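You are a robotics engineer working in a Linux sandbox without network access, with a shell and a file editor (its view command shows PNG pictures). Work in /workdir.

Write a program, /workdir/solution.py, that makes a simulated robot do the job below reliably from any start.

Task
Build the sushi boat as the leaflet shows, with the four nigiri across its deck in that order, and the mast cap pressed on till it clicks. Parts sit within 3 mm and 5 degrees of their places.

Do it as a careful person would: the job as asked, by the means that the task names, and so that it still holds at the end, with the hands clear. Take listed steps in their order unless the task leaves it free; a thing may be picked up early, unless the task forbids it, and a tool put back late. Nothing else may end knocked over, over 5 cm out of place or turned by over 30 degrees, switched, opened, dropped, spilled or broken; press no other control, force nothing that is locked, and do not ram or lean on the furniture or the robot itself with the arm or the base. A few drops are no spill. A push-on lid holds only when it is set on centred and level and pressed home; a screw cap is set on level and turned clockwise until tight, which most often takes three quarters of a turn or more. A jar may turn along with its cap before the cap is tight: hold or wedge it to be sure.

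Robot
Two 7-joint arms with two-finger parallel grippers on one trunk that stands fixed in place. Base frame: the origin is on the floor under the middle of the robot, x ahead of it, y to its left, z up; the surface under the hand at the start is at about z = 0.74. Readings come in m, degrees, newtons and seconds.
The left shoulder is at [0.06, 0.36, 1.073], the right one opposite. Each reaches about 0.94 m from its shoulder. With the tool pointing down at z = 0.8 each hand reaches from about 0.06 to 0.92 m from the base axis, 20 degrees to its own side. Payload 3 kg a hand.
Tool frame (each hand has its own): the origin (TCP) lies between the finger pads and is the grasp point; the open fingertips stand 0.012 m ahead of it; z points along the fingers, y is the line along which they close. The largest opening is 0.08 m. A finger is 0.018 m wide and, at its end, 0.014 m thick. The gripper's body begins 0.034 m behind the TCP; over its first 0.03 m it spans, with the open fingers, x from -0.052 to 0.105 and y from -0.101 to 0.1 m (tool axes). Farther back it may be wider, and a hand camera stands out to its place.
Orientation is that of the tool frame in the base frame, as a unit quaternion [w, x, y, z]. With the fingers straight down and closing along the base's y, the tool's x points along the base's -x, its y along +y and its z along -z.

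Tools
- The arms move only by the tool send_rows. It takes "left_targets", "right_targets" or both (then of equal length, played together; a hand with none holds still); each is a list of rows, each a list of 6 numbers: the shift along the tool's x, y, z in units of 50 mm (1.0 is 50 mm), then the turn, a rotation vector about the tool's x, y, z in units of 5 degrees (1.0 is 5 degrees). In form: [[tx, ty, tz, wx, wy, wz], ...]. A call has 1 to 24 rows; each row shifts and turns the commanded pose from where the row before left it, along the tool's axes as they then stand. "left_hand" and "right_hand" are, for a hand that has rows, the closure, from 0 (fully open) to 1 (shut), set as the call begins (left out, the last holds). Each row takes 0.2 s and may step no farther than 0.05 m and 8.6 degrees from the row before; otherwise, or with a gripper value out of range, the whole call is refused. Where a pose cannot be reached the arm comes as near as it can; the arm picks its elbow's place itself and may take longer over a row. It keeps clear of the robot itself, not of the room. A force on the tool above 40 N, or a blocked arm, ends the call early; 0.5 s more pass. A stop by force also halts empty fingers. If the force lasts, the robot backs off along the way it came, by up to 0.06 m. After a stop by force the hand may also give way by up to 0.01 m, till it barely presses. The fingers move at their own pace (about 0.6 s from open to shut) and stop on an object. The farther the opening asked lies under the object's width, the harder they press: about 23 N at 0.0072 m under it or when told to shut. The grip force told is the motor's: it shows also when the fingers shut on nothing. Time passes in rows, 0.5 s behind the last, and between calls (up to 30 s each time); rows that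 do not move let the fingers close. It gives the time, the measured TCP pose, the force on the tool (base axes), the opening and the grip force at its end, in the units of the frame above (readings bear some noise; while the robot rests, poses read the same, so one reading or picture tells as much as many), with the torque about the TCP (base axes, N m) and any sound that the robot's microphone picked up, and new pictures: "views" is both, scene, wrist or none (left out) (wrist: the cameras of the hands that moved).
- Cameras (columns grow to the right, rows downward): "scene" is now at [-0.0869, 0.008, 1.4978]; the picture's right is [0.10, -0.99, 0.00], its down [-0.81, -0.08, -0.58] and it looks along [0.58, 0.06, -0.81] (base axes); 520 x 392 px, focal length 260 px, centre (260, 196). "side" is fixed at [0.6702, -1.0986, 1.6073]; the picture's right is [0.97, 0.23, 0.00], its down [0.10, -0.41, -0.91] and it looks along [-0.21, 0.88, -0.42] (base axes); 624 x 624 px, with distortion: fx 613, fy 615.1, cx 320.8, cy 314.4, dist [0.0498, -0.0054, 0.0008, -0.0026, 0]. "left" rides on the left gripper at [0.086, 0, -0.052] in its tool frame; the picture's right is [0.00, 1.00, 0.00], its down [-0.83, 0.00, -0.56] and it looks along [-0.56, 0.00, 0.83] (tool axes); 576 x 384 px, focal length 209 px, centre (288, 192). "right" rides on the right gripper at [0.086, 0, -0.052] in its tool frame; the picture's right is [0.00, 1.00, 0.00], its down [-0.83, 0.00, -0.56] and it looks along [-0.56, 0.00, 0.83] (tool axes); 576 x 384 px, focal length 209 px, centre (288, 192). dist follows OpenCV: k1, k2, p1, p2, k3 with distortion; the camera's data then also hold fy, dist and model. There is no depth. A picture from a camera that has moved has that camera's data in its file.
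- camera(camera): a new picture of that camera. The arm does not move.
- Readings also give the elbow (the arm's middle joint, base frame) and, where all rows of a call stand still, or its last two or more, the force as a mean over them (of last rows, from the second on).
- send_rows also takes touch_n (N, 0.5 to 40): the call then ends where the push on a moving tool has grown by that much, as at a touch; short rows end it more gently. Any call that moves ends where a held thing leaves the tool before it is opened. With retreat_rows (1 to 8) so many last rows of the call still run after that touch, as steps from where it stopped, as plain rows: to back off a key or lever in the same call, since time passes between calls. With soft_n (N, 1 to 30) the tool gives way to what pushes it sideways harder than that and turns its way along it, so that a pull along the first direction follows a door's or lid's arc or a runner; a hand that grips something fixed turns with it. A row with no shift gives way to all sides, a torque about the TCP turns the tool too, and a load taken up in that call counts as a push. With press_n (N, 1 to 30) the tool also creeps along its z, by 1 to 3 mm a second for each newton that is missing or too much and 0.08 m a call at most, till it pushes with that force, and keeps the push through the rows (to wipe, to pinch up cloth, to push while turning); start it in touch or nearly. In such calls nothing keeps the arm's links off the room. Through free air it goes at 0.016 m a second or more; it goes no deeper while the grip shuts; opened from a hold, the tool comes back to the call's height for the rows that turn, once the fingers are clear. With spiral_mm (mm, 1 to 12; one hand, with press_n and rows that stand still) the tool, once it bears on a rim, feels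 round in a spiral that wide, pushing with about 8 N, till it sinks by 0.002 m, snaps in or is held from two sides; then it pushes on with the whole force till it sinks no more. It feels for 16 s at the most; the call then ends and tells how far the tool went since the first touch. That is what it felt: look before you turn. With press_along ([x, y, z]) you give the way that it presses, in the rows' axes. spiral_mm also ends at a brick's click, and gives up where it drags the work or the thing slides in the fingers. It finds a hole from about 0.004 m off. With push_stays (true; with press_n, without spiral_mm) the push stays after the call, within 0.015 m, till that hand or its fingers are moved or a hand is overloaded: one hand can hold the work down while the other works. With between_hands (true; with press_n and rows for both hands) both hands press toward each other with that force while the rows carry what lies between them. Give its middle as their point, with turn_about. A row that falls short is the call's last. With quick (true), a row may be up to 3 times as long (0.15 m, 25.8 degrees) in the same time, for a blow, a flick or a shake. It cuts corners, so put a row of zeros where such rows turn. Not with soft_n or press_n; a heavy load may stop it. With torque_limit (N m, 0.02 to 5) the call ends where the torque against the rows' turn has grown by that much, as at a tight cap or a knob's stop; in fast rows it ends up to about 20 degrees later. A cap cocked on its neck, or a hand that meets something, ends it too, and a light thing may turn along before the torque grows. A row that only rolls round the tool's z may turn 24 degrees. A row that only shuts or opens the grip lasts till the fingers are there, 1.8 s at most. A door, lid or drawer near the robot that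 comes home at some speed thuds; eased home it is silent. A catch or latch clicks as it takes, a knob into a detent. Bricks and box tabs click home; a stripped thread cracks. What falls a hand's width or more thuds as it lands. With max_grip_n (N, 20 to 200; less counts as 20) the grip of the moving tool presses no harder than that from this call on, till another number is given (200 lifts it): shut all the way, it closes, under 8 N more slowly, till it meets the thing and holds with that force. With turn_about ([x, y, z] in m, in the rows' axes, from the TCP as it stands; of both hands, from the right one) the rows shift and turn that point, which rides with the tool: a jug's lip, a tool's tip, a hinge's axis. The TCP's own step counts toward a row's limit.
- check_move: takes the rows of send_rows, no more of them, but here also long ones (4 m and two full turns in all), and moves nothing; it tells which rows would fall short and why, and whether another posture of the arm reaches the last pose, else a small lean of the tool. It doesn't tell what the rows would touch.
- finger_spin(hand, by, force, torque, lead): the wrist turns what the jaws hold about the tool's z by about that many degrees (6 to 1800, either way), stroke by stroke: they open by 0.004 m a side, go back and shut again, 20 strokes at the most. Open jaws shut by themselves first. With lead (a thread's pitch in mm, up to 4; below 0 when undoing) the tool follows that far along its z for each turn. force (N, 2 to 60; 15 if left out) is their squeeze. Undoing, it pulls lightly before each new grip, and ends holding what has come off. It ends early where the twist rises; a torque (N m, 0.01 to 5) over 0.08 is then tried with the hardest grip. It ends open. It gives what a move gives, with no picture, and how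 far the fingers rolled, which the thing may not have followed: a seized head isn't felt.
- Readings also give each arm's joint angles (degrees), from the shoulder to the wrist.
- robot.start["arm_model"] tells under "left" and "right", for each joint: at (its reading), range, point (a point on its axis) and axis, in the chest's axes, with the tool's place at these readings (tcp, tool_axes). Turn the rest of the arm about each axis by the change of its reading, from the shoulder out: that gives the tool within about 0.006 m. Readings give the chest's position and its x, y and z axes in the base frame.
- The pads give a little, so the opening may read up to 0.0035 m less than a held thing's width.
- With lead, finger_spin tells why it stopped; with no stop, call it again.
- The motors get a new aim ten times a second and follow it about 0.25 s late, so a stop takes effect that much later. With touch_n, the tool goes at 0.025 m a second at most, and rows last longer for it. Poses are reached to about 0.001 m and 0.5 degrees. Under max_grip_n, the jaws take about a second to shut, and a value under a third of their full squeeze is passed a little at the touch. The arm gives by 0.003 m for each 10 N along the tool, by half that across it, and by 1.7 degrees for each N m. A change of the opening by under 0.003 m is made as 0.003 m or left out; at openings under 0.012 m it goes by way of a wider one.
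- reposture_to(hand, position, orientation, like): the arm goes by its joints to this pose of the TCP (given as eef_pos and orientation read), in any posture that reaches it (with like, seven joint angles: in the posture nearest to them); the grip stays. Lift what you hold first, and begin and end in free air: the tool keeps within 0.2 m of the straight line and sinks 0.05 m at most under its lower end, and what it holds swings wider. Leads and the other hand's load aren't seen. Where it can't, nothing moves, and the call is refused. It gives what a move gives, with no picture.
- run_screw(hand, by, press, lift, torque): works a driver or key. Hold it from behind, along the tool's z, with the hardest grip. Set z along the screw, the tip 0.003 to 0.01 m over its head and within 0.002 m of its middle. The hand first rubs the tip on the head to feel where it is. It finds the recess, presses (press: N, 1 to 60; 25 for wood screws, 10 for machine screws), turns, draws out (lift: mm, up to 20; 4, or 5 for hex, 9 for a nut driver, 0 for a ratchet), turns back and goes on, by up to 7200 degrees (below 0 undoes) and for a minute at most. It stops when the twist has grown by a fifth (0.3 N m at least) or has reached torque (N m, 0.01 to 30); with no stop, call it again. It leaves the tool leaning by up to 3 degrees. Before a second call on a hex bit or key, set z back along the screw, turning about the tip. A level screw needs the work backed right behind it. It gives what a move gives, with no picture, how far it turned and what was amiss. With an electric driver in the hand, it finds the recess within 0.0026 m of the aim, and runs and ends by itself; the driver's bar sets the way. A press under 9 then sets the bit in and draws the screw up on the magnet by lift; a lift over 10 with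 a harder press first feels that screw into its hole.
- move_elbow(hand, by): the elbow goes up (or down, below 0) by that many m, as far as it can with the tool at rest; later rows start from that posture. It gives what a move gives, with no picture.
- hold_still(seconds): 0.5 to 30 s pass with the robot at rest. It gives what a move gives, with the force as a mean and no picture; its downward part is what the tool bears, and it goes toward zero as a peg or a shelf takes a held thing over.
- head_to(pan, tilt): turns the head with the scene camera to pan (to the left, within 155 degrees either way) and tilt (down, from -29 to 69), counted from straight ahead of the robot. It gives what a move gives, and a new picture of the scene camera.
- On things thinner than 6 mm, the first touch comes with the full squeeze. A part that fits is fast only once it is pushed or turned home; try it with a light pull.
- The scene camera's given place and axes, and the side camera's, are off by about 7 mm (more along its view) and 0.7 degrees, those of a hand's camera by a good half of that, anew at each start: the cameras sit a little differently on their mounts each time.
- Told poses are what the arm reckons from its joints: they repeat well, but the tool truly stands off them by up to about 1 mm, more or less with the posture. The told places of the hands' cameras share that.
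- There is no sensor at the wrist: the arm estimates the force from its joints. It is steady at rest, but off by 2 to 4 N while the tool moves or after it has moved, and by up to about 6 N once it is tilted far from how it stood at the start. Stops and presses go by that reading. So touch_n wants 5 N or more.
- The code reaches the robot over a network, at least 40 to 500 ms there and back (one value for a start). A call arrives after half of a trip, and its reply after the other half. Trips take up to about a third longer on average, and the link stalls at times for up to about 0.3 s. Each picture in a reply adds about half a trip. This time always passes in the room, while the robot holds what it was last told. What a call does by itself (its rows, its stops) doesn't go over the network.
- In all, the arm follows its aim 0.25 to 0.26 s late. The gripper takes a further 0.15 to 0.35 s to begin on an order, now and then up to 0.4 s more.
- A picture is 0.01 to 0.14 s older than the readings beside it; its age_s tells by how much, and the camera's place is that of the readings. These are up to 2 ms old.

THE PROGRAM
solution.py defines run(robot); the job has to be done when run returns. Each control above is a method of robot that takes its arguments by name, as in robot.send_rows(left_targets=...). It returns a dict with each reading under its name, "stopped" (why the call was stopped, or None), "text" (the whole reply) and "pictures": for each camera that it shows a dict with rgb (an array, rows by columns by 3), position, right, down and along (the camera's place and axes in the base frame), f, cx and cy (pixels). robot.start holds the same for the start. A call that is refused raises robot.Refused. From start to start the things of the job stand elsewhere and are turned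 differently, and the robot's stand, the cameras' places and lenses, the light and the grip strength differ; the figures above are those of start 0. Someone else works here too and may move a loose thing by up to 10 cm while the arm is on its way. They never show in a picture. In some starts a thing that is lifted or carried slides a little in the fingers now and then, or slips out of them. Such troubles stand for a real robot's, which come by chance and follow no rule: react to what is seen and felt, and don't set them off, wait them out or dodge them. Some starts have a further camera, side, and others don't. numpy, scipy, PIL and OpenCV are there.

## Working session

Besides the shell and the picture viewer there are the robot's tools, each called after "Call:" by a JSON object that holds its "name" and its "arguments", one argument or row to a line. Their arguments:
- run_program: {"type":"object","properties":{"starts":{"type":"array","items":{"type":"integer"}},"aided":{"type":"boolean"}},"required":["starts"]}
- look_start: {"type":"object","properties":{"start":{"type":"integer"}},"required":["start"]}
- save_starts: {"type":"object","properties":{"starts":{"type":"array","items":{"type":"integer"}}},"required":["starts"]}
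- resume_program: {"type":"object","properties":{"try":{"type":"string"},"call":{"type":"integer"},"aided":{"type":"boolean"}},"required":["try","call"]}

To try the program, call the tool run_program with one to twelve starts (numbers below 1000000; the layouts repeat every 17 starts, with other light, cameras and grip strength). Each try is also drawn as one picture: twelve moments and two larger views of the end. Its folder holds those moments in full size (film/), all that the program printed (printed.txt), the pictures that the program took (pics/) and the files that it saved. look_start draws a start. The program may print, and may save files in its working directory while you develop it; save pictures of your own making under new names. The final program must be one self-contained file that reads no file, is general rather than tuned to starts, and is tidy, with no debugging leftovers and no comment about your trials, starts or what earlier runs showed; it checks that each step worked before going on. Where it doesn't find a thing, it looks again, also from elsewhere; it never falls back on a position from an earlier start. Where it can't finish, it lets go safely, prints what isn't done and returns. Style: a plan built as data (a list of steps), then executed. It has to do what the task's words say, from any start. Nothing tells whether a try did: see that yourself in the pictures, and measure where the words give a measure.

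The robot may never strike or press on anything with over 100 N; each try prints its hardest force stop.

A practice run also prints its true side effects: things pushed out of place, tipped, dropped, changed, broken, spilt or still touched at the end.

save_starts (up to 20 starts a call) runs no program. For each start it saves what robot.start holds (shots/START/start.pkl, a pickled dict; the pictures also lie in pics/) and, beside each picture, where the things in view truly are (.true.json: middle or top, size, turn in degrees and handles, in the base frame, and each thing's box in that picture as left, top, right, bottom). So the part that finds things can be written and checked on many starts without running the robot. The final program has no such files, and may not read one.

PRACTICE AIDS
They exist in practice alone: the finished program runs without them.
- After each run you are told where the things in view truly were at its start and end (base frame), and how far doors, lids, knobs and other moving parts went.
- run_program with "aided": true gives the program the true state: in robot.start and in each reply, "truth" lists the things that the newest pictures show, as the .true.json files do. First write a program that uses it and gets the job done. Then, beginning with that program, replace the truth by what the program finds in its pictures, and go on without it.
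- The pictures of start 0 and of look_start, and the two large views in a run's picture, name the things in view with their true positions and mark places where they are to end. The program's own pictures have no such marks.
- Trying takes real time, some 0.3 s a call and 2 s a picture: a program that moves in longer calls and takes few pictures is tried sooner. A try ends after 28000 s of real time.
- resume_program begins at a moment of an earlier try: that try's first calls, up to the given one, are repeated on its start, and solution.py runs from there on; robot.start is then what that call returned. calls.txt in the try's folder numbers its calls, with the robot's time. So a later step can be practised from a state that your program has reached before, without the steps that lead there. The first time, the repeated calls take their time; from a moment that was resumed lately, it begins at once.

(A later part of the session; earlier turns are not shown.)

```bash
cd /workdir; cp dev/final_candidate4.py solution.py; sed -E 's/; the commanded pose.*//' runs/055_start199/log.txt | cut -c1-170 | head -110
```

```text
  65.5  #0 spot hull 14 views ratio0.86 sup0.50 moved0 err[1.1 0.7 0.6] yaw0.3 tilt0/0
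  65.5  #1 spot leaflet 14 views ratio1.07 sup0.74 moved0 err[1.8 2.5 1.9] yaw0.2 tilt0/0
  65.5  #2 spot slate 14 views ratio0.79 sup0.68 moved0 err[-0.1 -1.0 -1.3] yaw0.1 tilt0/0
  65.5  #3 spot deck 14 views ratio0.88 sup0.64 moved0 err[0.4 -1.2 -0.4] yaw0.3 tilt0/0
  65.5  #4 spot railing 14 views ratio0.58 sup0.74 moved0 err[-0.5 -1.5 0.5] yaw0.4 tilt0/0
  65.5  #5 spot other railing 14 views ratio0.80 sup0.74 moved0 err[-1.3 -2.0 1.0] yaw0.3 tilt0/0
  65.5  #6 spot roof 14 views ratio1.03 sup0.58 moved0 err[0.4 0.0 -0.4] yaw0.4 tilt0/0
  65.5  #7 spot cabin 14 views ratio0.97 sup0.70 moved0 err[1.1 -0.4 -0.4] yaw-0.3 tilt0/0
  65.5  #8 spot tuna 14 views ratio0.97 sup0.70 moved0 err[0.1 -0.7 0.3] yaw0.5 tilt0/0
  65.5  #9 spot omelette 14 views ratio0.59 sup0.57 moved0 err[-0.8 -1.5 0.5] yaw-0.3 tilt18/20
  65.5  #10 spot prawn 14 views ratio0.38 sup0.58 moved0 err[-0.0 -0.8 0.0] yaw-1.0 tilt0/0
  65.5  #11 spot mackerel 14 views ratio0.98 sup0.66 moved0 err[0.1 -1.2 0.3] yaw0.2 tilt0/0
  65.5  #12 spot sail 14 views ratio0.48 sup0.58 moved0 err[-0.4 -1.2 1.1] yaw-0.5 tilt0/0
  65.5  #13 spot cap 14 views ratio0.83 sup0.38 moved0 err[0.2 -1.4 0.4] yaw16.8 tilt85/85
  65.5 APPROACH deck left cost0.0 w8 open26 lean0 [100.3 0.0 26.0] call 40
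 108.1 TRUTH bamboo deck moved [-30.0 0.0 0.0]
 113.0  #14 spot deck 3 views ratio0.26 sup0.36 moved3 err[28.6 -4.0 -0.3] yaw-0.1 tilt0/0
 113.0   shows True v16 0.39 col0.080
 113.0 GRASP deck
 122.8   shows True v17 0.32 col0.032
 130.5  #15 deck  held 0.26 err[28.4 -2.8 -0.2] yaw-0.2 tilt0/0 SLID 0.70 [-0.1 0.5 18.5 0.4 0.6 0.2] err[28.7 -2.4 -19.4] yaw-0.4 tilt1/0
 130.5   gap7.7 force28.7 in hand [0.4 0.6 18.3 0.4 0.6 0.1]
 130.5 INSERT deck call 61
 145.3  #16 deck  held 0.51 err[-29.6 -1.4 -17.8] yaw0.2 tilt0/1
 145.3  #17 hull  0.39>0.54  [0.2 0.9 0.2 0.1 -0.0 0.0] err[0.3 0.3 0.3] yaw-0.0 tilt0/0
 148.3  #18 deck  held 0.53 err[-29.8 -0.5 -17.9] yaw-0.1 tilt0/1
 148.3  #19 hull  0.53>0.55  [-0.1 0.0 0.2 0.1 -0.0 -0.0] err[0.3 0.3 0.3] yaw-0.1 tilt0/0
 151.1  #20 deck  held 0.60 err[-29.6 -1.1 -18.6] yaw-0.1 tilt0/1
 151.1  #21 hull  0.54>0.55  [-0.0 0.0 0.2 0.0 -0.0 -0.0] err[0.2 0.3 0.2] yaw-0.1 tilt0/0
 160.3  #22 deck  held 0.52 err[-30.0 -0.5 -23.6] yaw-0.2 tilt1/10
 160.3   lowered True pecks 1 at [-0.7 0.2 -7.2 -0.7 0.1 -0.0]
 160.3 RELEASE deck F [-3.3 1.1 2.4]
 172.4  #23 hull  0.70>0.72  [0.8 -0.1 0.4 -0.0 0.2 0.2] err[1.0 0.2 0.4] yaw0.1 tilt0/0
 172.4  #24 deck  0.45>0.60  [-0.3 -0.1 -1.6 -0.1 2.4 -0.1] err[-27.3 0.1 -14.3] yaw0.0 tilt3/17
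 172.4   shows True v28 0.60 col0.166
 172.4 IN PLACE deck
 172.4 APPROACH railing left cost0.1 w12 open30 lean0 [0.0 0.0 22.0] call 86
 192.0  #25 spot railing 3 views ratio1.09 sup0.92 moved2 err[0.7 -0.8 0.2] yaw0.5 tilt0/0
 192.0   shows True v31 1.00 col0.120
 192.0 GRASP railing
 200.3   shows True v32 0.93 col0.090
 208.0  #26 railing  held 0.75 err[0.2 0.0 -0.1] yaw0.5 tilt0/0
 208.0   gap11.2 force29.2 in hand [0.5 0.0 0.1 -0.0 0.0 0.0]
 208.0 INSERT railing call 103
 220.3  #27 railing  held 0.78 err[0.5 1.1 -0.5] yaw0.2 tilt0/0
 220.3  #28 hull  0.70>0.76  [-0.3 0.3 0.5 -0.1 0.1 -0.1] err[0.7 0.4 0.4] yaw0.0 tilt0/0
 225.7  #29 railing  held 0.80 err[0.3 0.7 -0.0] yaw0.1 tilt1/0
 225.7  #30 hull  0.72>0.75  [-0.0 0.1 0.5 -0.1 0.1 0.0] err[0.7 0.5 0.4] yaw0.0 tilt0/0
 230.9 TRUTH bamboo deck moved [2.0 0.0 8.0]
 230.9  #31 railing  held 0.56 err[-0.5 0.0 -0.4] yaw1.1 tilt1/1
 230.9  #32 hull  0.71>0.74  [0.0 0.1 0.5 -0.1 0.1 0.0] err[0.7 0.6 0.4] yaw0.0 tilt0/0
 234.0   stop: stopped in row 4 (left hand): the force on the tool passed i heard None F [0.0 -1.0 4.1]
 234.0 PRINT Setback: stopped in row 4 (left hand): the force on the tool passed its limit at 46 N (the readings are from after the stop)
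 234.0 RECOVER
 234.8 TRUTH bamboo deck moved [-1.0 0.0 -3.0]
 234.8  #33 railing  held 0.66 err[-0.4 0.8 -2.9] yaw-0.2 tilt0/0
 237.1 INSERT railing call 123
 239.4 TRUTH bamboo deck moved [-1.0 0.0 -6.0]
 244.3  #34 railing  held 0.99 err[0.1 1.2 -2.5] yaw-0.1 tilt0/0
 244.3  #35 hull  0.70>0.76  [0.2 0.1 0.8 0.0 0.1 -0.1] err[1.0 0.7 0.8] yaw-0.0 tilt0/0
 249.7  #36 railing  held 0.91 err[0.1 0.9 -2.3] yaw0.3 tilt0/0
 249.7  #37 hull  0.68>0.74  [0.0 -0.1 0.7 -0.0 0.1 -0.0] err[1.0 0.6 0.7] yaw-0.1 tilt0/0
 254.9 TRUTH bamboo deck moved [2.0 0.0 9.0]
 254.9  #38 railing  held 0.68 err[0.0 0.3 -2.0] yaw0.8 tilt0/0
 254.9  #39 hull  0.66>0.74  [-0.0 -0.0 0.7 -0.0 0.1 0.0] err[1.0 0.6 0.7] yaw-0.1 tilt0/0
 259.4   stop: stopped in row 4 (left hand): the force on the tool passed i heard None F [1.3 -0.6 3.1]
 259.4 PRINT Setback: stopped in row 4 (left hand): the force on the tool passed its limit at 42 N (the readings are from after the stop)
 259.4 RECOVER
 260.2 TRUTH bamboo deck moved [-2.0 0.0 -4.0]
 260.2  #40 railing  held 0.85 err[-0.5 0.4 -2.2] yaw-0.3 tilt0/0
 262.4 INSERT railing call 142
 264.7 TRUTH bamboo deck moved [-1.0 0.0 -5.0]
 269.6  #41 railing  held 0.99 err[0.6 0.8 -2.2] yaw0.1 tilt0/0
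 269.6  #42 hull  0.67>0.73  [-0.8 -0.2 -0.2 -0.2 0.1 0.1] err[0.2 0.4 -0.3] yaw-0.0 tilt0/0
 275.0  #43 railing  held 0.66 err[-0.1 0.7 -2.7] yaw-0.2 tilt1/0
 275.0  #44 hull  0.71>0.72  [-0.0 0.1 -0.1 -0.2 0.1 0.1] err[0.1 0.5 -0.2] yaw0.1 tilt0/0
 280.4 TRUTH bamboo deck moved [2.0 0.0 9.0]
 280.4  #45 railing  held 0.63 err[0.3 0.0 -1.9] yaw0.2 tilt0/0
 280.4  #46 hull  0.70>0.71  [0.0 0.0 -0.1 -0.2 0.2 0.0] err[0.1 0.5 -0.2] yaw0.1 tilt0/0
 282.1 PRINT Setback: the arm fell short
 282.1 RECOVER
 282.9  #47 railing  held 0.80 err[0.3 -0.0 -1.9] yaw0.0 tilt0/0
 285.1 PARK railing
 291.2 TRUTH boat hull moved [1.0 -10.0 0.0]
 291.2 TRUTH bamboo deck moved [5.0 -14.0 -7.0]
 291.2  #48 railing  held 0.85 err[0.3 -0.1 -2.4] yaw0.0 tilt0/1
 295.0   touch [0.4 -0.7 5.6] F [1.2 2.1 -0.6] [1.0 1.0 0.0]
 295.0   lowered True pecks 1 at [0.7 0.6 -2.0 0.3 -0.2 -0.0]
 295.0 RELEASE railing F [1.0 1.0 0.0]
 298.8 APPROACH railing left cost0.1 w12 open30 lean0 [0.0 0.0 22.0] call 166
 309.1  #49 spot railing 3 views ratio0.95 sup0.96 moved1 err[-0.2 -0.2 0.2] yaw-0.1 tilt0/0
 309.1   shows True v56 1.00 col0.066
 309.1 GRASP railing
 317.2   shows True v57 1.00 col0.013
 325.2  #50 railing  held 0.96 err[-0.6 0.3 -0.6] yaw-0.1 tilt0/1
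 325.2   gap11.2 force28.8 in hand [0.3 -0.2 0.2 -0.0 -0.0 -0.1]
 325.2 INSERT railing call 182
 337.0 TRUTH bamboo deck moved [6.0 2.0 0.0]
 337.0  #51 railing  held 0.69 err[-0.4 -0.6 -0.8] yaw0.2 tilt0/1
 337.0  #52 hull  0.27>0.67  [1.4 -9.9 0.6 -0.0 0.0 -5.0] err[0.6 0.6 0.6] yaw0.1 tilt0/0
 343.2  #53 railing  held 0.94 err[-0.1 0.2 -0.4] yaw-0.1 tilt0/0
 343.2  #54 hull  0.63>0.69  [-0.1 -0.1 0.5 0.0 0.0 -0.0] err[0.4 0.5 0.5] yaw0.1 tilt0/0
 348.4 TRUTH bamboo deck moved [3.0 0.0 7.0]
 348.4  #55 railing  held 0.78 err[-0.2 -0.4 -0.4] yaw0.1 tilt1/0
 348.4  #56 hull  0.63>0.68  [-0.1 -0.1 0.6 0.0 0.0 -0.0] err[0.4 0.5 0.6] yaw0.0 tilt0/0
 349.9 PRINT Setback: stopped in row 3 (left hand): the force on the tool changed by as much as was asked
 349.9 RECOVER
 350.7  #57 railing  held 0.94 err[-0.3 -0.6 -2.1] yaw0.5 tilt0/1
 353.0 INSERT railing call 201
 355.2 TRUTH bamboo deck moved [-3.0 0.0 -5.0]
```

View /workdir/runs/055_start199/film.png

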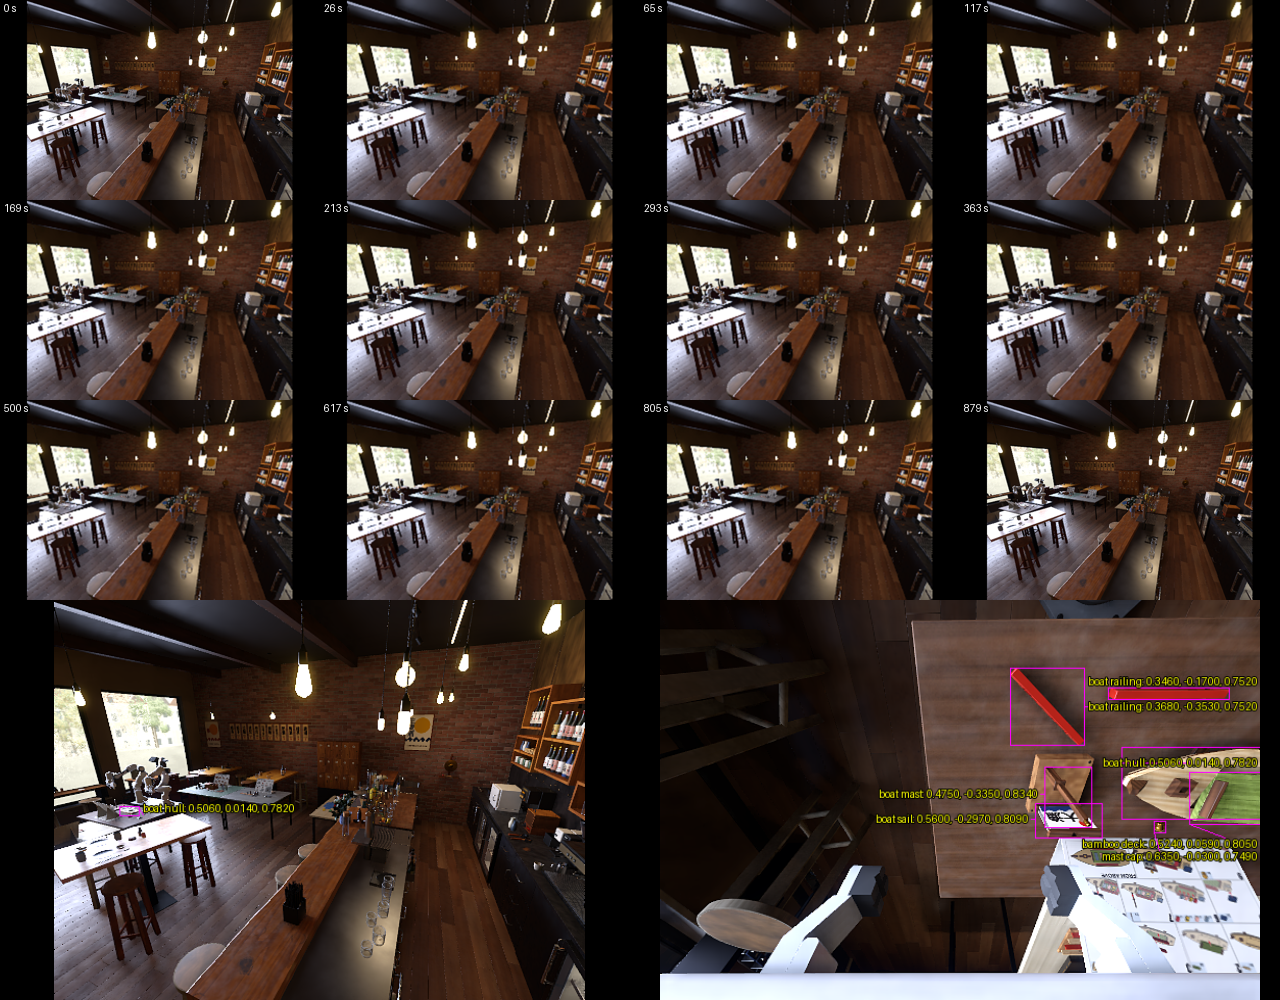

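```bash
cd /workdir; cat src/h_find.py; cat dev/rv.py
```

```text
# ---------------------------------------------------------------- finding things

WORK_AREA = np.array([(0.22, -0.7), (0.86, 0.7)])
LEVELS = TABLE + np.array([0, 12, 26, HULL_TOP - 12, HULL_TOP]) * MM
merit_of = itemgetter(1)


class Search:
    """Tries poses of a thing, within a radius of a point, against the colours in some pictures."""

    def __init__(self, thing, views, scene, near=UP, radius=np.inf):
        self.thing, self.shape, self.views, self.scene = thing, thing.shape, views, scene
        self.near, self.radius = near, radius
        skin, probes = self.shape.skin, self.shape.probes
        self.points, self.normals = skin.points[probes], skin.normals[probes]
        materials, self.layers = np.unique(skin.colours[probes], return_inverse=True)
        self.maps = [view.evidence(materials, scene) for view in views]

    def scores(self, poses):
        """For each pose: the evidence for it, and the most that these pictures could give."""
        if len(poses) > 1000:
            return np.hstack([self.scores(half) for half in np.array_split(poses, 2)])
        total, most = np.zeros((2, len(poses)))
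        points, normals = self.points.T.astype(np.float32), self.normals.T.astype(np.float32)
        for view, maps in zip(self.views, self.maps):
            local = view.frame(self.thing) @ poses
            middles = self.middles(local)
            near = view.lens.covers(middles + [0, 0, 2 * self.shape.radius], 0)
            local = local[near].astype(np.float32)
            x, y, z = (local[:, :3, :3] @ points + local[:, :3, 3:]).transpose(1, 0, 2)
            scale = np.float32(view.lens.focal) / np.maximum(z, 0.01)
            columns, rows = (np.clip(value * scale + np.float32(centre + 0.5), 0, int(size - 1)).astype(np.int32)
                             for value, centre, size in zip((x, y), view.lens.centre, view.lens.size))
            facing = -((local[:, None, :3, 3] @ local[:, :3, :3])[:, 0] @ normals + (points * normals).sum(axis=0))
            weights, values = np.maximum(facing, 0), maps[self.layers, rows, columns]
            share = 1 / np.linalg.norm(middles[near], axis=1) / len(self.layers)
            total[near] += share * (weights * (values + 0.2 * (values != 0))).sum(axis=1)
            most[near] += share * (weights * (values != 0)).sum(axis=1)
        return total, most

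    def middles(self, poses):
        return poses[:, :3, :3] @ self.shape.middle + poses[:, :3, 3]

    def possible(self, poses):
        """Those of the poses that are in the work area and not inside another thing; a leaflet faces the robot."""
        middles = self.middles(poses)
        free = ((middles[:, :2] > WORK_AREA[0]) & (middles[:, :2] < WORK_AREA[1] + self.shape.radius / 2)).all(axis=1)
        free &= np.linalg.norm((middles - self.near)[:, :2], axis=1) < self.radius
        points = self.points[:15] @ poses[:, :3, :3].transpose(0, 2, 1) + poses[:, None, :3, 3]
        free &= points[:, :, 2].min(axis=1) > TABLE - 6 * MM
        if self.thing.name == 'leaflet':
            free &= poses[:, 0, 1] > 0.7
        for other in self.scene:
            back = inverse(other.pose)
            free &= ~other.shape.contains(apply(back, middles), 3 * MM)
            free[free] = other.shape.contains(apply(back, points[free]), -3 * MM).sum(axis=1) < 4
        return poses[free]

    def guesses(self, layer, lifts, lean, count):
        """Poses that put some point of one material on the line of sight through a pixel of its colour."""
        rays, chances = [], []
        for view, maps in zip(self.views, self.maps):
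            labels = cv2.connectedComponents((cv2.blur(maps[layer], (3, 3)) > 0.3).astype(np.uint8))[1]
            rows, columns = np.nonzero(labels)
            chances.append(np.minimum(1, (100 / np.bincount(labels.ravel())[labels[rows, columns]]) ** 0.5))
            sights = np.c_[(np.c_[columns, rows] - view.lens.centre) / view.lens.focal, np.ones(len(rows))]
            rays.append(np.c_[np.tile(view.pose[:3, 3], (len(rows), 1)), sights @ view.pose[:3, :3].T])
        rays, chances = np.vstack(rays), np.concatenate(chances)
        if not len(rays):
            return np.zeros((0, 4, 4))
        rays = RANDOM.choice(rays, 8 * count, p=chances / chances.sum())
        resting = [raised(rest, TABLE + lift * MM - self.shape.lowest(rest))
                   for rest in self.thing.rests or [np.eye(4)] for lift in lifts]
        poses = RANDOM.choice(resting, len(rays))
        spins = Rotation.from_rotvec(np.outer(RANDOM.uniform(0, 2 * np.pi, len(rays)), UP))
        leans = Rotation.from_rotvec(RANDOM.normal(size=(len(rays), 3)) * lean * DEG)
        poses[:, :3, :3] = (spins * leans).as_matrix() @ poses[:, :3, :3]
        points = RANDOM.choice(self.points[self.layers == layer], len(rays))
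        points = (poses[:, :3, :3] @ points[..., None])[..., 0] + poses[:, :3, 3]
        reach = (points[:, 2] - rays[:, 2]) / np.minimum(rays[:, 5], -0.01)
        poses[:, :3, 3] += rays[:, :3] + reach[:, None] * rays[:, 3:] - points
        return self.possible(poses)[:count]

    def varied(self, poses, steps):
        """The poses, each shifted and turned about the middle of the thing's colours by its step."""
        result = poses.copy()
        result[:, :3, :3] = Rotation.from_rotvec(steps[:, 3:]).as_matrix() @ poses[:, :3, :3]
        result[:, :3, 3] += steps[:, :3] + (poses - result)[:, :3, :3] @ self.points.mean(axis=0)
        return result

    def climb(self, poses, slack, rounds, brood=32):
        """Moves each pose, again and again, to the mean of the best among others near it."""
        spread = np.tile(slack * FIT_UNITS, (len(poses), 1))
        for _ in range(rounds):
            steps = RANDOM.normal(size=(len(poses), brood, 6)) * spread[:, None]
            scores = self.scores(self.varied(np.repeat(poses, brood, axis=0), steps.reshape(-1, 6)))[0]
            best = np.take_along_axis(steps, np.argsort(-scores.reshape(-1, brood, 1), axis=1)[:, :6], axis=1)
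            poses = self.varied(poses, best.mean(axis=1))
            spread = 0.55 * spread + 0.42 * np.sqrt((best ** 2).mean(axis=1))
        return poses

    def distinct(self, poses, count, distance, angle):
        """The best of the poses, without those that are near a better one."""
        poses, chosen = poses[np.argsort(-self.scores(poses)[0])], []
        while len(poses) and len(chosen) < count:
            chosen.append(poses[0])
            twins = (poses[0] @ self.thing.spins)[:, :3, :3].reshape(-1, 9)
            cosines = ((poses[:, :3, :3].reshape(-1, 9) @ twins.T).max(axis=1) - 1) / 2
            distances = np.linalg.norm(self.middles(poses) - self.middles(poses[:1]), axis=1)
            poses = poses[(distances > distance) | (cosines < np.cos(angle * DEG))]
        return np.reshape(chosen, (-1, 4, 4))

    def alternatives(self, pose):
        """Poses that are easily mistaken for this one: slid along the thing's length, or turned round."""
        offsets = np.linspace(-0.5, 0.5, 41) * self.shape.radius
        offset = offsets[self.scores(pose @ np.array([shift(x) for x in offsets]))[0].argmax()]
        poses = [pose @ shift(offset)] if abs(offset) > 8 * MM else []
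        if self.thing.folds == 1:
            poses.append(pose @ turn('z', 180))
        if tilt_of(pose) > 60:
            poses += [self.varied(pose[None], np.array([[0, 0, 0, 0, 0, k * np.pi / 2]]))[0] for k in (1, 2, 3)]
        return poses

    def edge_matches(self, pose):
        return sum(trace.match(3)[1].sum() for trace in traces(self.thing.at(pose), self.views, self.scene))

    def swept(self, pose):
        """The pose turned about the colour at the thing's tip, with its foot on the table, to where its edges show."""
        tip = self.points.mean(axis=0)
        place = apply(pose, tip)
        tilt = np.arccos(np.clip((place[2] - TABLE - 6 * MM) / tip[2], -1, 1)) / DEG
        poses = np.array([shift(*place) @ turn('z', angle) @ turn('y', tilt) @ shift(*-tip)
                          for angle in range(0, 360, 2)])
        return max(self.possible(poses), key=self.edge_matches, default=pose)

    def slid(self, pose):
        """The pose fitted to the edges, and slid along the thing's length to where most of them show."""
        trial = self.thing.at(pose)
        fit_resting(trial, self.views, self.scene)
        return max((trial.pose @ shift(x * MM) for x in range(-140, 141, 5)), key=self.edge_matches)

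    def candidates(self, lifts, effort, lean, spacing):
        """The poses that suit the colours best; with a spacing (m), no two of them are nearer than that."""
        radius = np.linalg.norm(np.ptp(self.points, axis=0)) / 2
        step = np.clip(radius / MM / 12, min(4, radius / MM / 4), None)
        slack = np.array([step, step, min(step, 3), 8, 8, 15] if self.thing.rests else [step, step, 0, 0, 0, 8])
        counts = 10 * effort * np.bincount(self.layers)
        poses = np.vstack([self.guesses(layer, lifts, lean, count) for layer, count in enumerate(counts)])
        at_first, later = ((spacing / 2, 60), (spacing, 180)) if spacing else ((radius / 2, 30), (radius / 4, 20))
        poses = self.distinct(poses, 24 * effort, *at_first)
        for rounds, count, scale in ((5, 6 * effort, 1), (14, 4 * effort, 0.6)):
            if len(poses):
                poses = self.distinct(self.possible(self.climb(poses, slack * scale, rounds)), count, *later)
        by_edges = {'mast': self.swept, 'leaflet': self.slid}.get(self.thing.name)
        return [by_edges(pose) for pose in poses[:4]] if by_edges else list(poses)

    def judge(self, pose):
        """The pose fitted to the edges, and how well colours and edges bear it out (0 if they don't).

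        Where the thing was last seen, its edges are enough: glare or shade may hide its colours.
        """
        trial = self.thing.at(pose)
        support = fit_resting(trial, self.views, self.scene)
        (total,), (most,) = self.scores(trial.pose[None])
        unmoved = self.thing.pose is not None and np.less(apart(trial.pose, self.thing.pose), (0.004, 5)).all()
        if unmoved and support > 0.5:
            total = max(total, 0.2 * most)
        shown = most > 0.06 * len(self.views) ** 0.5 and support > trial.sharpness
        shown = shown and total > most * (0.15 if support < 0.6 else -0.1) and len(self.possible(trial.pose[None]))
        return trial.pose, (total + 0.2 * most) * support ** 2 * shown


def levelled(thing):
    """The thing's pose set flat on the surface that it seems to rest on."""
    ups = np.vstack([(rest @ thing.spins)[:, 2, :3] for rest in thing.rests or [np.eye(4)]]) @ thing.pose[:3, :3].T
    up = ups[ups[:, 2].argmax()]
    axis = np.cross(up, UP)
    pose = nudged(thing, np.r_[0, 0, 0, unit(axis) * np.arctan2(np.linalg.norm(axis), up[2]) / DEG])
    lifts = LEVELS - thing.shape.lowest(pose)
    return raised(pose, lifts[np.abs(lifts).argmin()])


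def fit_resting(thing, views, scene):
    """Fits a thing to the edges in the pictures, as lying flat unless it clearly leans; gives the support."""
    flat, leaning = thing.at(levelled(thing)), thing.at(thing.pose)
    support, thing.pose = fit(flat, LEVEL, views, scene), flat.pose
    other = 0.92 * fit(leaning, FREE, views, scene) if thing.rests else 0
    distance, angle = apart(leaning.pose, levelled(leaning))
    askew = (angle > 6 or distance > 4 * MM) and not thing.round
    clearly = other > support + (0 if askew else 0.15)
    if clearly and thing.shape.lowest(leaning.pose) > TABLE - 4 * MM:
        support, thing.pose = other, leaning.pose
    return support


def shows(thing, views, scene, edges_alone):
    """Whether the pictures show the thing at its pose. The less its colours show, the more of its edges have to."""
    trial = thing.at(thing.pose)
    adjust({trial: 3 * STEADY}, views, scene)
    support = edge_support(trial, views, scene)
    colour = Search(trial, views, scene).scores(trial.pose[None])[0].item() / len(views)
    return support > (0.6 * thing.sharpness if colour > 0.025 else 0.5 if colour > 0.004 else edges_alone)


def hole_evidence(railing, views, scene):
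    """How far the pictures show dark holes in the foot of a railing (above 0), or plain wood there (below 0)."""
    total = 0
    for view, side in itertools.product(views, (-1, 1)):
        pose = view.frame(railing) @ railing.pose
        points = apply(pose, [(side * (PIN_X + k) * MM, 0, -0.2 * MM) for k in range(-9, 10)])
        pixels_across = 6 * MM * view.lens.focal / points[9, 2] * abs(unit(points[9]) @ pose[:3, 2])
        if pixels_across > 1.5 and view.unhidden(points, [railing, *scene]).all():
            light = sample(view.image, view.lens.project(points)).sum(axis=1) + 0.01
            total += pixels_across * (0.8 - (light[6:-6] / np.minimum(light[:-12], light[12:])).min())
    return total


def right_way_up(railing, views, scene):
    """The pose of a railing, which looks much the same both ways up but for its holes."""
    flipped = railing.at(railing.pose @ shift(z=25 * MM) @ turn('x', 180))
    if hole_evidence(flipped, views, scene) <= hole_evidence(railing, views, scene):
        return railing.pose
    fit(flipped, LEVEL, views, scene)
    return flipped.pose


def find(thing, views, scene, lifts, near, radius):
    """The pose at which both the colours and the edges show the thing, or None; lifts are heights (mm) to try."""
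    search = Search(thing, views, scene, near, radius)
    leaning, spread_out = [(6, 30, 0)] if thing.rests else [], [(6, 0, 0.08)] if radius == np.inf else []
    for effort, lean, spacing in ((2, 0, 0), (6, 0, 0), *leaning, *spread_out):
        poses = search.candidates(lifts, effort, lean, spacing) + ([] if thing.pose is None else [thing.pose])
        best = max(map(search.judge, poses), key=merit_of, default=(None, 0))
        if merit_of(best):
            for _ in range(2):
                best = max([best, *map(search.judge, search.alternatives(best[0]))], key=merit_of)
            return right_way_up(thing.at(best[0]), views, scene) if thing.name in RAILINGS else best[0]
    return None
"""show recorded fits: rv.py RUN rec... ; draws the result on the views"""
exec(open('/workdir/dev/lib.py').read()); DBG=[]
def load_run(n):
    f=glob.glob('/workdir/runs/%03d_start%s/rec.pkl'%(int(str(n).split('_')[0]),(str(n).split('_')+['*'])[1]))[0]; R=pickle.load(open(f,'rb')); cams={}
    if 'views' not in R: R['views']=[v for g in sorted(glob.glob(f[:-7]+'views*.pkl')) for v in pickle.load(open(g,'rb'))]
    for h,(nom,m) in R['cams'].items():
        cams[h]=Camera(Lens(dict(f=208.9,cx=288,cy=192,rgb=np.zeros((384,576,3)))),nom); cams[h].mount=m
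    R['view']=lambda k:View(cams[R['views'][k]['side']],cv2.imdecode(R['views'][k]['jpg'],1),R['views'][k]['tool'],R['views'][k]['opening'])
    return R
K=make_things()
def restore(R,i):
    r=R['rec'][i]; S=Scene(); S.things=K
    for n,(p,h) in r['state'].items(): S[n].pose,S[n].held=p,h
    return r,S,[R['view'](k) for k in r['views']]
if __name__=='__main__':
    R=load_run(sys.argv[1]); ims=[]
    for a in sys.argv[2:]:
        if a[0]=='v':
            im=np.ascontiguousarray(R['view'](int(a[1:])).rgb[::-1,::-1,::-1]); ims.append(cv2.resize(im,None,fx=1.35,fy=1.35)); continue
        r,S,V=restore(R,int(a.rstrip('+'))); t=S[r['name']]
        if r['result'][0] is not None: t.pose=r['result'][0]
        for v in (V if a[-1]=='+' else V[-1:]):
            im=draw([v],[t] if t.pose is not None else [],None,1,1.35,S.known()); cv2.putText(im,a+' '+t.name,(30,20),0,.6,(0,255,255),2); ims.append(im)
    while len(ims)%2: ims.append(ims[0]*0)
    cv2.imwrite('/workdir/v/d.png',np.vstack([np.hstack(ims[i:i+2]) for i in range(0,len(ims),2)]))
```

```bash
cd /workdir; cat src/g_fit.py; sed -E 's/; the commanded pose.*//' runs/055_start199/log.txt | cut -c1-150 | grep -n -i "deck" | grep -v TRUTH | tail -8
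```

```text
# ---------------------------------------------------------------- fitting poses
# The rows of a slack are the ways in which a pose may be off: mm along, then degrees about, the axes of its frame.

FIT_UNITS = np.repeat([MM, DEG], 3)
FREE = np.diag([5, 5, 4, 8, 8, 8])
LEVEL = np.diag([8, 8, 0.5, 0.2, 0.2, 8])
FLAT = np.diag([8, 8, 0.002, 0.002, 0.002, 8])
UPRIGHT = np.diag([2, 2, 0.3, 0.02, 0.02, 3])
SEATED = np.diag([2, 2, 2, 1, 1, 3])
IN_SOCKET = np.diag([1, 1, 0.4, 0.3, 0.3, 0.5])
JUST_GRIPPED = np.diag([0.1, 0.5, 0.03, 0.03, 0.03, 0.1])
STEADY = np.diag([0.2] * 6)
BETWEEN_PADS = np.diag([4, 0.2, 4, 0.3, 5, 0.3])
HANGING = np.diag([0.05, 0.05, 0.3, 0.1, 3, 0.1])
ROLLING = np.diag([0.3, 0.3, 0.3, 0.03, 0.03, 4])
MOUNT_SLACK = np.diag([3, 3, 7, 0.3, 0.3, 0.3])


def stiffness_of(*slacks):
    return block_diag(*(np.linalg.inv(slack.T @ slack) for slack in slacks))


def nudged(thing, step):
    """The thing's pose after a shift and a turn about its pivot."""
    return shift(*thing.pivot) @ from_vector(step * FIT_UNITS) @ shift(*-thing.pivot) @ thing.pose


class Trace:
    """Edge points of a thing in a picture, and how fast they move across their edges with its pose or the camera's."""

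    def __init__(self, thing, view, index):
        frame, edges = view.frame(thing), thing.shape.edges
        pose = frame @ thing.pose
        points = apply(pose, edges.points[index])
        self.image, self.numbers = view.image, edges.numbers[index]
        self.span = 3 * MM * view.lens.focal / np.median(points[:, 2])
        self.pixels, self.normals = edge_normals(points, edges.tangents[index] @ pose[:3, :3].T, view.lens)
        slopes = pixel_slopes(points, self.normals, view.lens)
        twists = np.cross(points - apply(frame, thing.pivot), slopes)
        self.by_thing = np.c_[slopes @ frame[:3, :3], twists @ frame[:3, :3]] * FIT_UNITS
        self.by_camera = -np.c_[slopes, np.cross(points, slopes)] * FIT_UNITS

    def contrasts(self, reach):
        return contrasts(self.image, self.pixels, self.normals, reach, self.span)

    def match(self, reach):
        """Offsets to the edges in the picture, and how far each can be trusted."""
        offsets, contrast = likeliest_edges(self.contrasts(reach + 0.5), reach)
        weights = np.minimum(1, contrast / max(0.12, 0.05 * reach)) ** 2 / (1 + (offsets / (0.3 * reach)) ** 2) ** 2
        return offsets, weights * np.where(crowded(self.pixels, self.normals, self.numbers), 0.1, 1)


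def traces(thing, views, scene):
    shown = [(view, view.edges_of(thing, scene)) for view in views]
    return [Trace(thing, view, index) for view, index in shown if len(index) > 3]


def scan(thing, slack, views, scene, reach=24):
    """Moves a thing to where, within its slack, its edges meet the most contrast."""
    found, random = traces(thing, views, scene), np.random.default_rng(0)
    if not found:
        return
    keep = random.permutation(sum(len(trace.pixels) for trace in found))[:800]
    slopes = np.vstack([trace.by_thing for trace in found])[keep]
    profiles = np.vstack([trace.contrasts(reach) for trace in found])[keep]
    profiles = profiles / (profiles + 0.15)
    profiles[:, [0, -1]] = profiles.mean()
    steps, stiffness = np.zeros((1, 6)), stiffness_of(slack)
    for scale, blur in ((1, 3), (0.5, 2.5), (0.3, 2), (0.2, 1.5), (0.1, 1), (0.05, 1)):
        steps = np.vstack([steps, random.choice(steps, 1200) + random.normal(size=(1200, len(slack))) @ slack * scale])
        places = np.clip(np.rint(2 * (steps @ slopes.T + reach)), 0, 4 * reach).astype(int)
        scores = gaussian_filter1d(profiles, blur, axis=1)[np.arange(len(keep)), places].mean(axis=1)
        steps = steps[np.argsort(0.002 * (steps @ stiffness * steps).sum(axis=1) - scores)[:20]]
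    thing.pose = nudged(thing, steps[0])


def adjust(slacks, views, scene, reaches=(3, 3, 2, 2, 1.5, 1.5), cameras=()):
    """Moves things, each with its slack, and cameras on their mounts, till the edges fall on those in the pictures."""
    movers = [*slacks, *cameras]
    stiffness = stiffness_of(*slacks.values(), *[MOUNT_SLACK] * len(cameras))
    moved = np.zeros((len(movers), 6))
    for number, reach in enumerate(reaches):
        if number % 4 == 0:
            shown = {(thing, view): view.edges_of(thing, scene) for thing in slacks for view in views}
        matrix, pull = stiffness.copy(), -stiffness @ moved.ravel()
        for (thing, view), index in shown.items():
            if len(index) > 3:
                trace = Trace(thing, view, index)
                offsets, weights = trace.match(reach)
                slopes = np.zeros((len(index), len(movers), 6))
                slopes[:, movers.index(thing)] = trace.by_thing
                if view.camera in cameras:
                    slopes[:, movers.index(view.camera)] = trace.by_camera
                slopes = slopes.reshape(len(index), -1)
                matrix += slopes.T @ (slopes * weights[:, None])
                pull += slopes.T @ (weights * offsets)
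        steps = np.linalg.solve(matrix, pull).reshape(-1, 6)
        moved += steps
        for mover, step in zip(movers, steps):
            if mover in slacks:
                mover.pose = nudged(mover, step)
            else:
                mover.mount = mover.mount @ from_vector(step * FIT_UNITS)


def edge_support(thing, views, scene):
    """The share of the thing's edges in view that the pictures show. Out of the hand, its ends count like its sides."""
    found = traces(thing, views, scene)
    if not found:
        return 0
    across = unit(np.vstack([trace.by_thing[:, :3] for trace in found]))
    rarity = (across @ np.linalg.inv(across.T @ across / len(across) + 0.02 * np.eye(3)) * across).sum(axis=1)
    hits = np.concatenate([trace.match(3)[1] > 0.08 for trace in found])
    return np.average(hits, weights=None if thing.held else rarity)


def fit(thing, slack, views, scene):
    """Fits a thing to the edges in the pictures and gives the support that it finds there."""
    scan(thing, slack, views, scene)
    adjust({thing: slack}, views, scene)
    return edge_support(thing, views, scene)


def track(thing, slack, views, scene):
    """Like fit, but keeps to the edges nearest to the thing's pose unless others bear it out clearly better."""
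    near, far = thing.at(thing.pose), thing.at(thing.pose)
    adjust({near: slack}, views, scene)
    supports = edge_support(near, views, scene), fit(far, slack, views, scene)
    support, thing.pose = (supports[1], far.pose) if supports[1] > supports[0] + 0.1 else (supports[0], near.pose)
    return support


def pose_in_hand(thing, view, scene, downs):
    """Where a held thing is now: as before, or clearly slid or swung between the pads; None if it is neither."""
    steady = thing.at(thing.pose)
    adjust({steady: STEADY}, [view], scene)
    support, in_view = edge_support(steady, [view], scene), len(view.edges_of(steady, scene)) + 1
    absent = in_view > 15 and support < 0.3 * thing.sharpness
    best = max(support / 0.65, 0.55), None if absent else thing.pose
    swinging = np.diag([0, 0, 0, 0.5, 8 if thing.soft else 0.3, 0])
    sliding = np.vstack([STEADY, np.pad(3 * downs, ((0, 0), (0, 3))), swinging])
    starts = [(shift(*down * slide * MM) @ turn('y', swing), sliding, 1)
              for down, slide, swing in itertools.product(downs, (0, 5, 10), (0, -20, 20) if thing.soft else (0,))]
    starts += [(shift(x * MM) @ turn('y', swing), BETWEEN_PADS, 0.85)
               for x, swing in ((-4, 0), (4, 0), (0, -10), (0, 10))]
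    for start, slack, trust in starts if best[0] < 1 else []:
        trial = thing.at(start @ thing.pose)
        support = trust * fit(trial, slack, [view], scene) * min(1, len(view.edges_of(trial, scene)) / in_view)
        best = max(best, (support, trial.pose), key=itemgetter(0))
    return best[1]
26: 148.3  #18 deck  held 0.53 err[-29.8 -0.5 -17.9] yaw-0.1 tilt0/1
28: 151.1  #20 deck  held 0.60 err[-29.6 -1.1 -18.6] yaw-0.1 tilt0/1
30: 160.3  #22 deck  held 0.52 err[-30.0 -0.5 -23.6] yaw-0.2 tilt1/10
32: 160.3 RELEASE deck F [-3.3 1.1 2.4]
34: 172.4  #24 deck  0.45>0.60  [-0.3 -0.1 -1.6 -0.1 2.4 -0.1] err[-27.3 0.1 -14.3] yaw0.0 tilt3/17
36: 172.4 IN PLACE deck
143: 446.3  #74 deck  0.44>0.42  [-0.7 0.1 -0.1 -0.2 -1.2 -0.0] err[-32.8 2.3 -13.6] yaw-1.7 tilt1/17
145: 446.3 IN PLACE deck
```

```bash
cd /workdir; export OMP_NUM_THREADS=1 OPENBLAS_NUM_THREADS=1; cat dev/lib.py | head -40; python dev/rv.py 55_199 14+ 15 24+ 74
```

```text
"""dev helpers: load the sources and the survey data"""
import sys,pickle,time,glob,os
FILES=sorted(glob.glob('/workdir/src/*.py'))
for f in FILES: exec(compile(open(f).read(),f,'exec'))
np.set_printoptions(precision=2,suppress=True,linewidth=200)
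STARTS=sorted(int(os.path.basename(f)[1:-4]) for f in glob.glob('/workdir/data/s*.pkl'))
def qpose(r,h):
    q=r[h+'_orientation']; T=shift(*r[h+'_eef_pos']); T[:3,:3]=Rotation.from_quat([q[1],q[2],q[3],q[0]]).as_matrix(); return T
def load_survey(s):
    D=pickle.load(open(f'/workdir/data/s{s}.pkl','rb')); st=D['start']
    cams={h:Camera(Lens(st['pictures'][h]),inverse(qpose(st,h))@camera_pose(st['pictures'][h])) for h in ('left','right')}
    views=[View(cams[h],p['rgb'],camera_pose(p)@inverse(cams[h].nominal),o) for h,p,o in D['log']]
    return D,cams,views
def draw(views,things,out,cols=3,scale=1.0,scene=None,focus=None,size=(300,300)):
    ims=[]
    for i,v in enumerate(views):
        im=cv2.resize((255*(v.rgb[...,::-1]/255.)**0.8).astype('u1'),None,fx=scale,fy=scale,interpolation=cv2.INTER_CUBIC)
        n=0
        for t in things:
            ix=v.edges_of(t,scene if scene is not None else things)
            if len(ix)<4: continue
            px=v.lens.project(apply(v.frame(t)@t.pose,t.shape.edges.points[ix])); w=Trace(t,v,ix).match(3)[1]
            if t is focus: n=len(ix)
            for p,ww in zip(px,w): cv2.circle(im,tuple(np.round(((p+.5)*scale-.5)*8).astype(int)),5,(0,255,0) if ww>0.08 else (255,0,255),-1,cv2.LINE_AA,3)
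        if focus is not None:
            if not n: continue
            c=v.lens.project(apply(v.frame(focus),focus.middle))*scale; im=cv2.getRectSubPix(im,size,(round(c[0])+.5,round(c[1])+.5))
        im=np.ascontiguousarray(im[::-1,::-1]); cv2.putText(im,str(i),(5,20),0,0.6,(0,255,255),2); ims.append(im)
    while len(ims)%cols: ims.append(ims[0]*0)
    im=np.vstack([np.hstack(ims[i:i+cols]) for i in range(0,len(ims),cols)])
    if out: cv2.imwrite(out,im)
    return im
```

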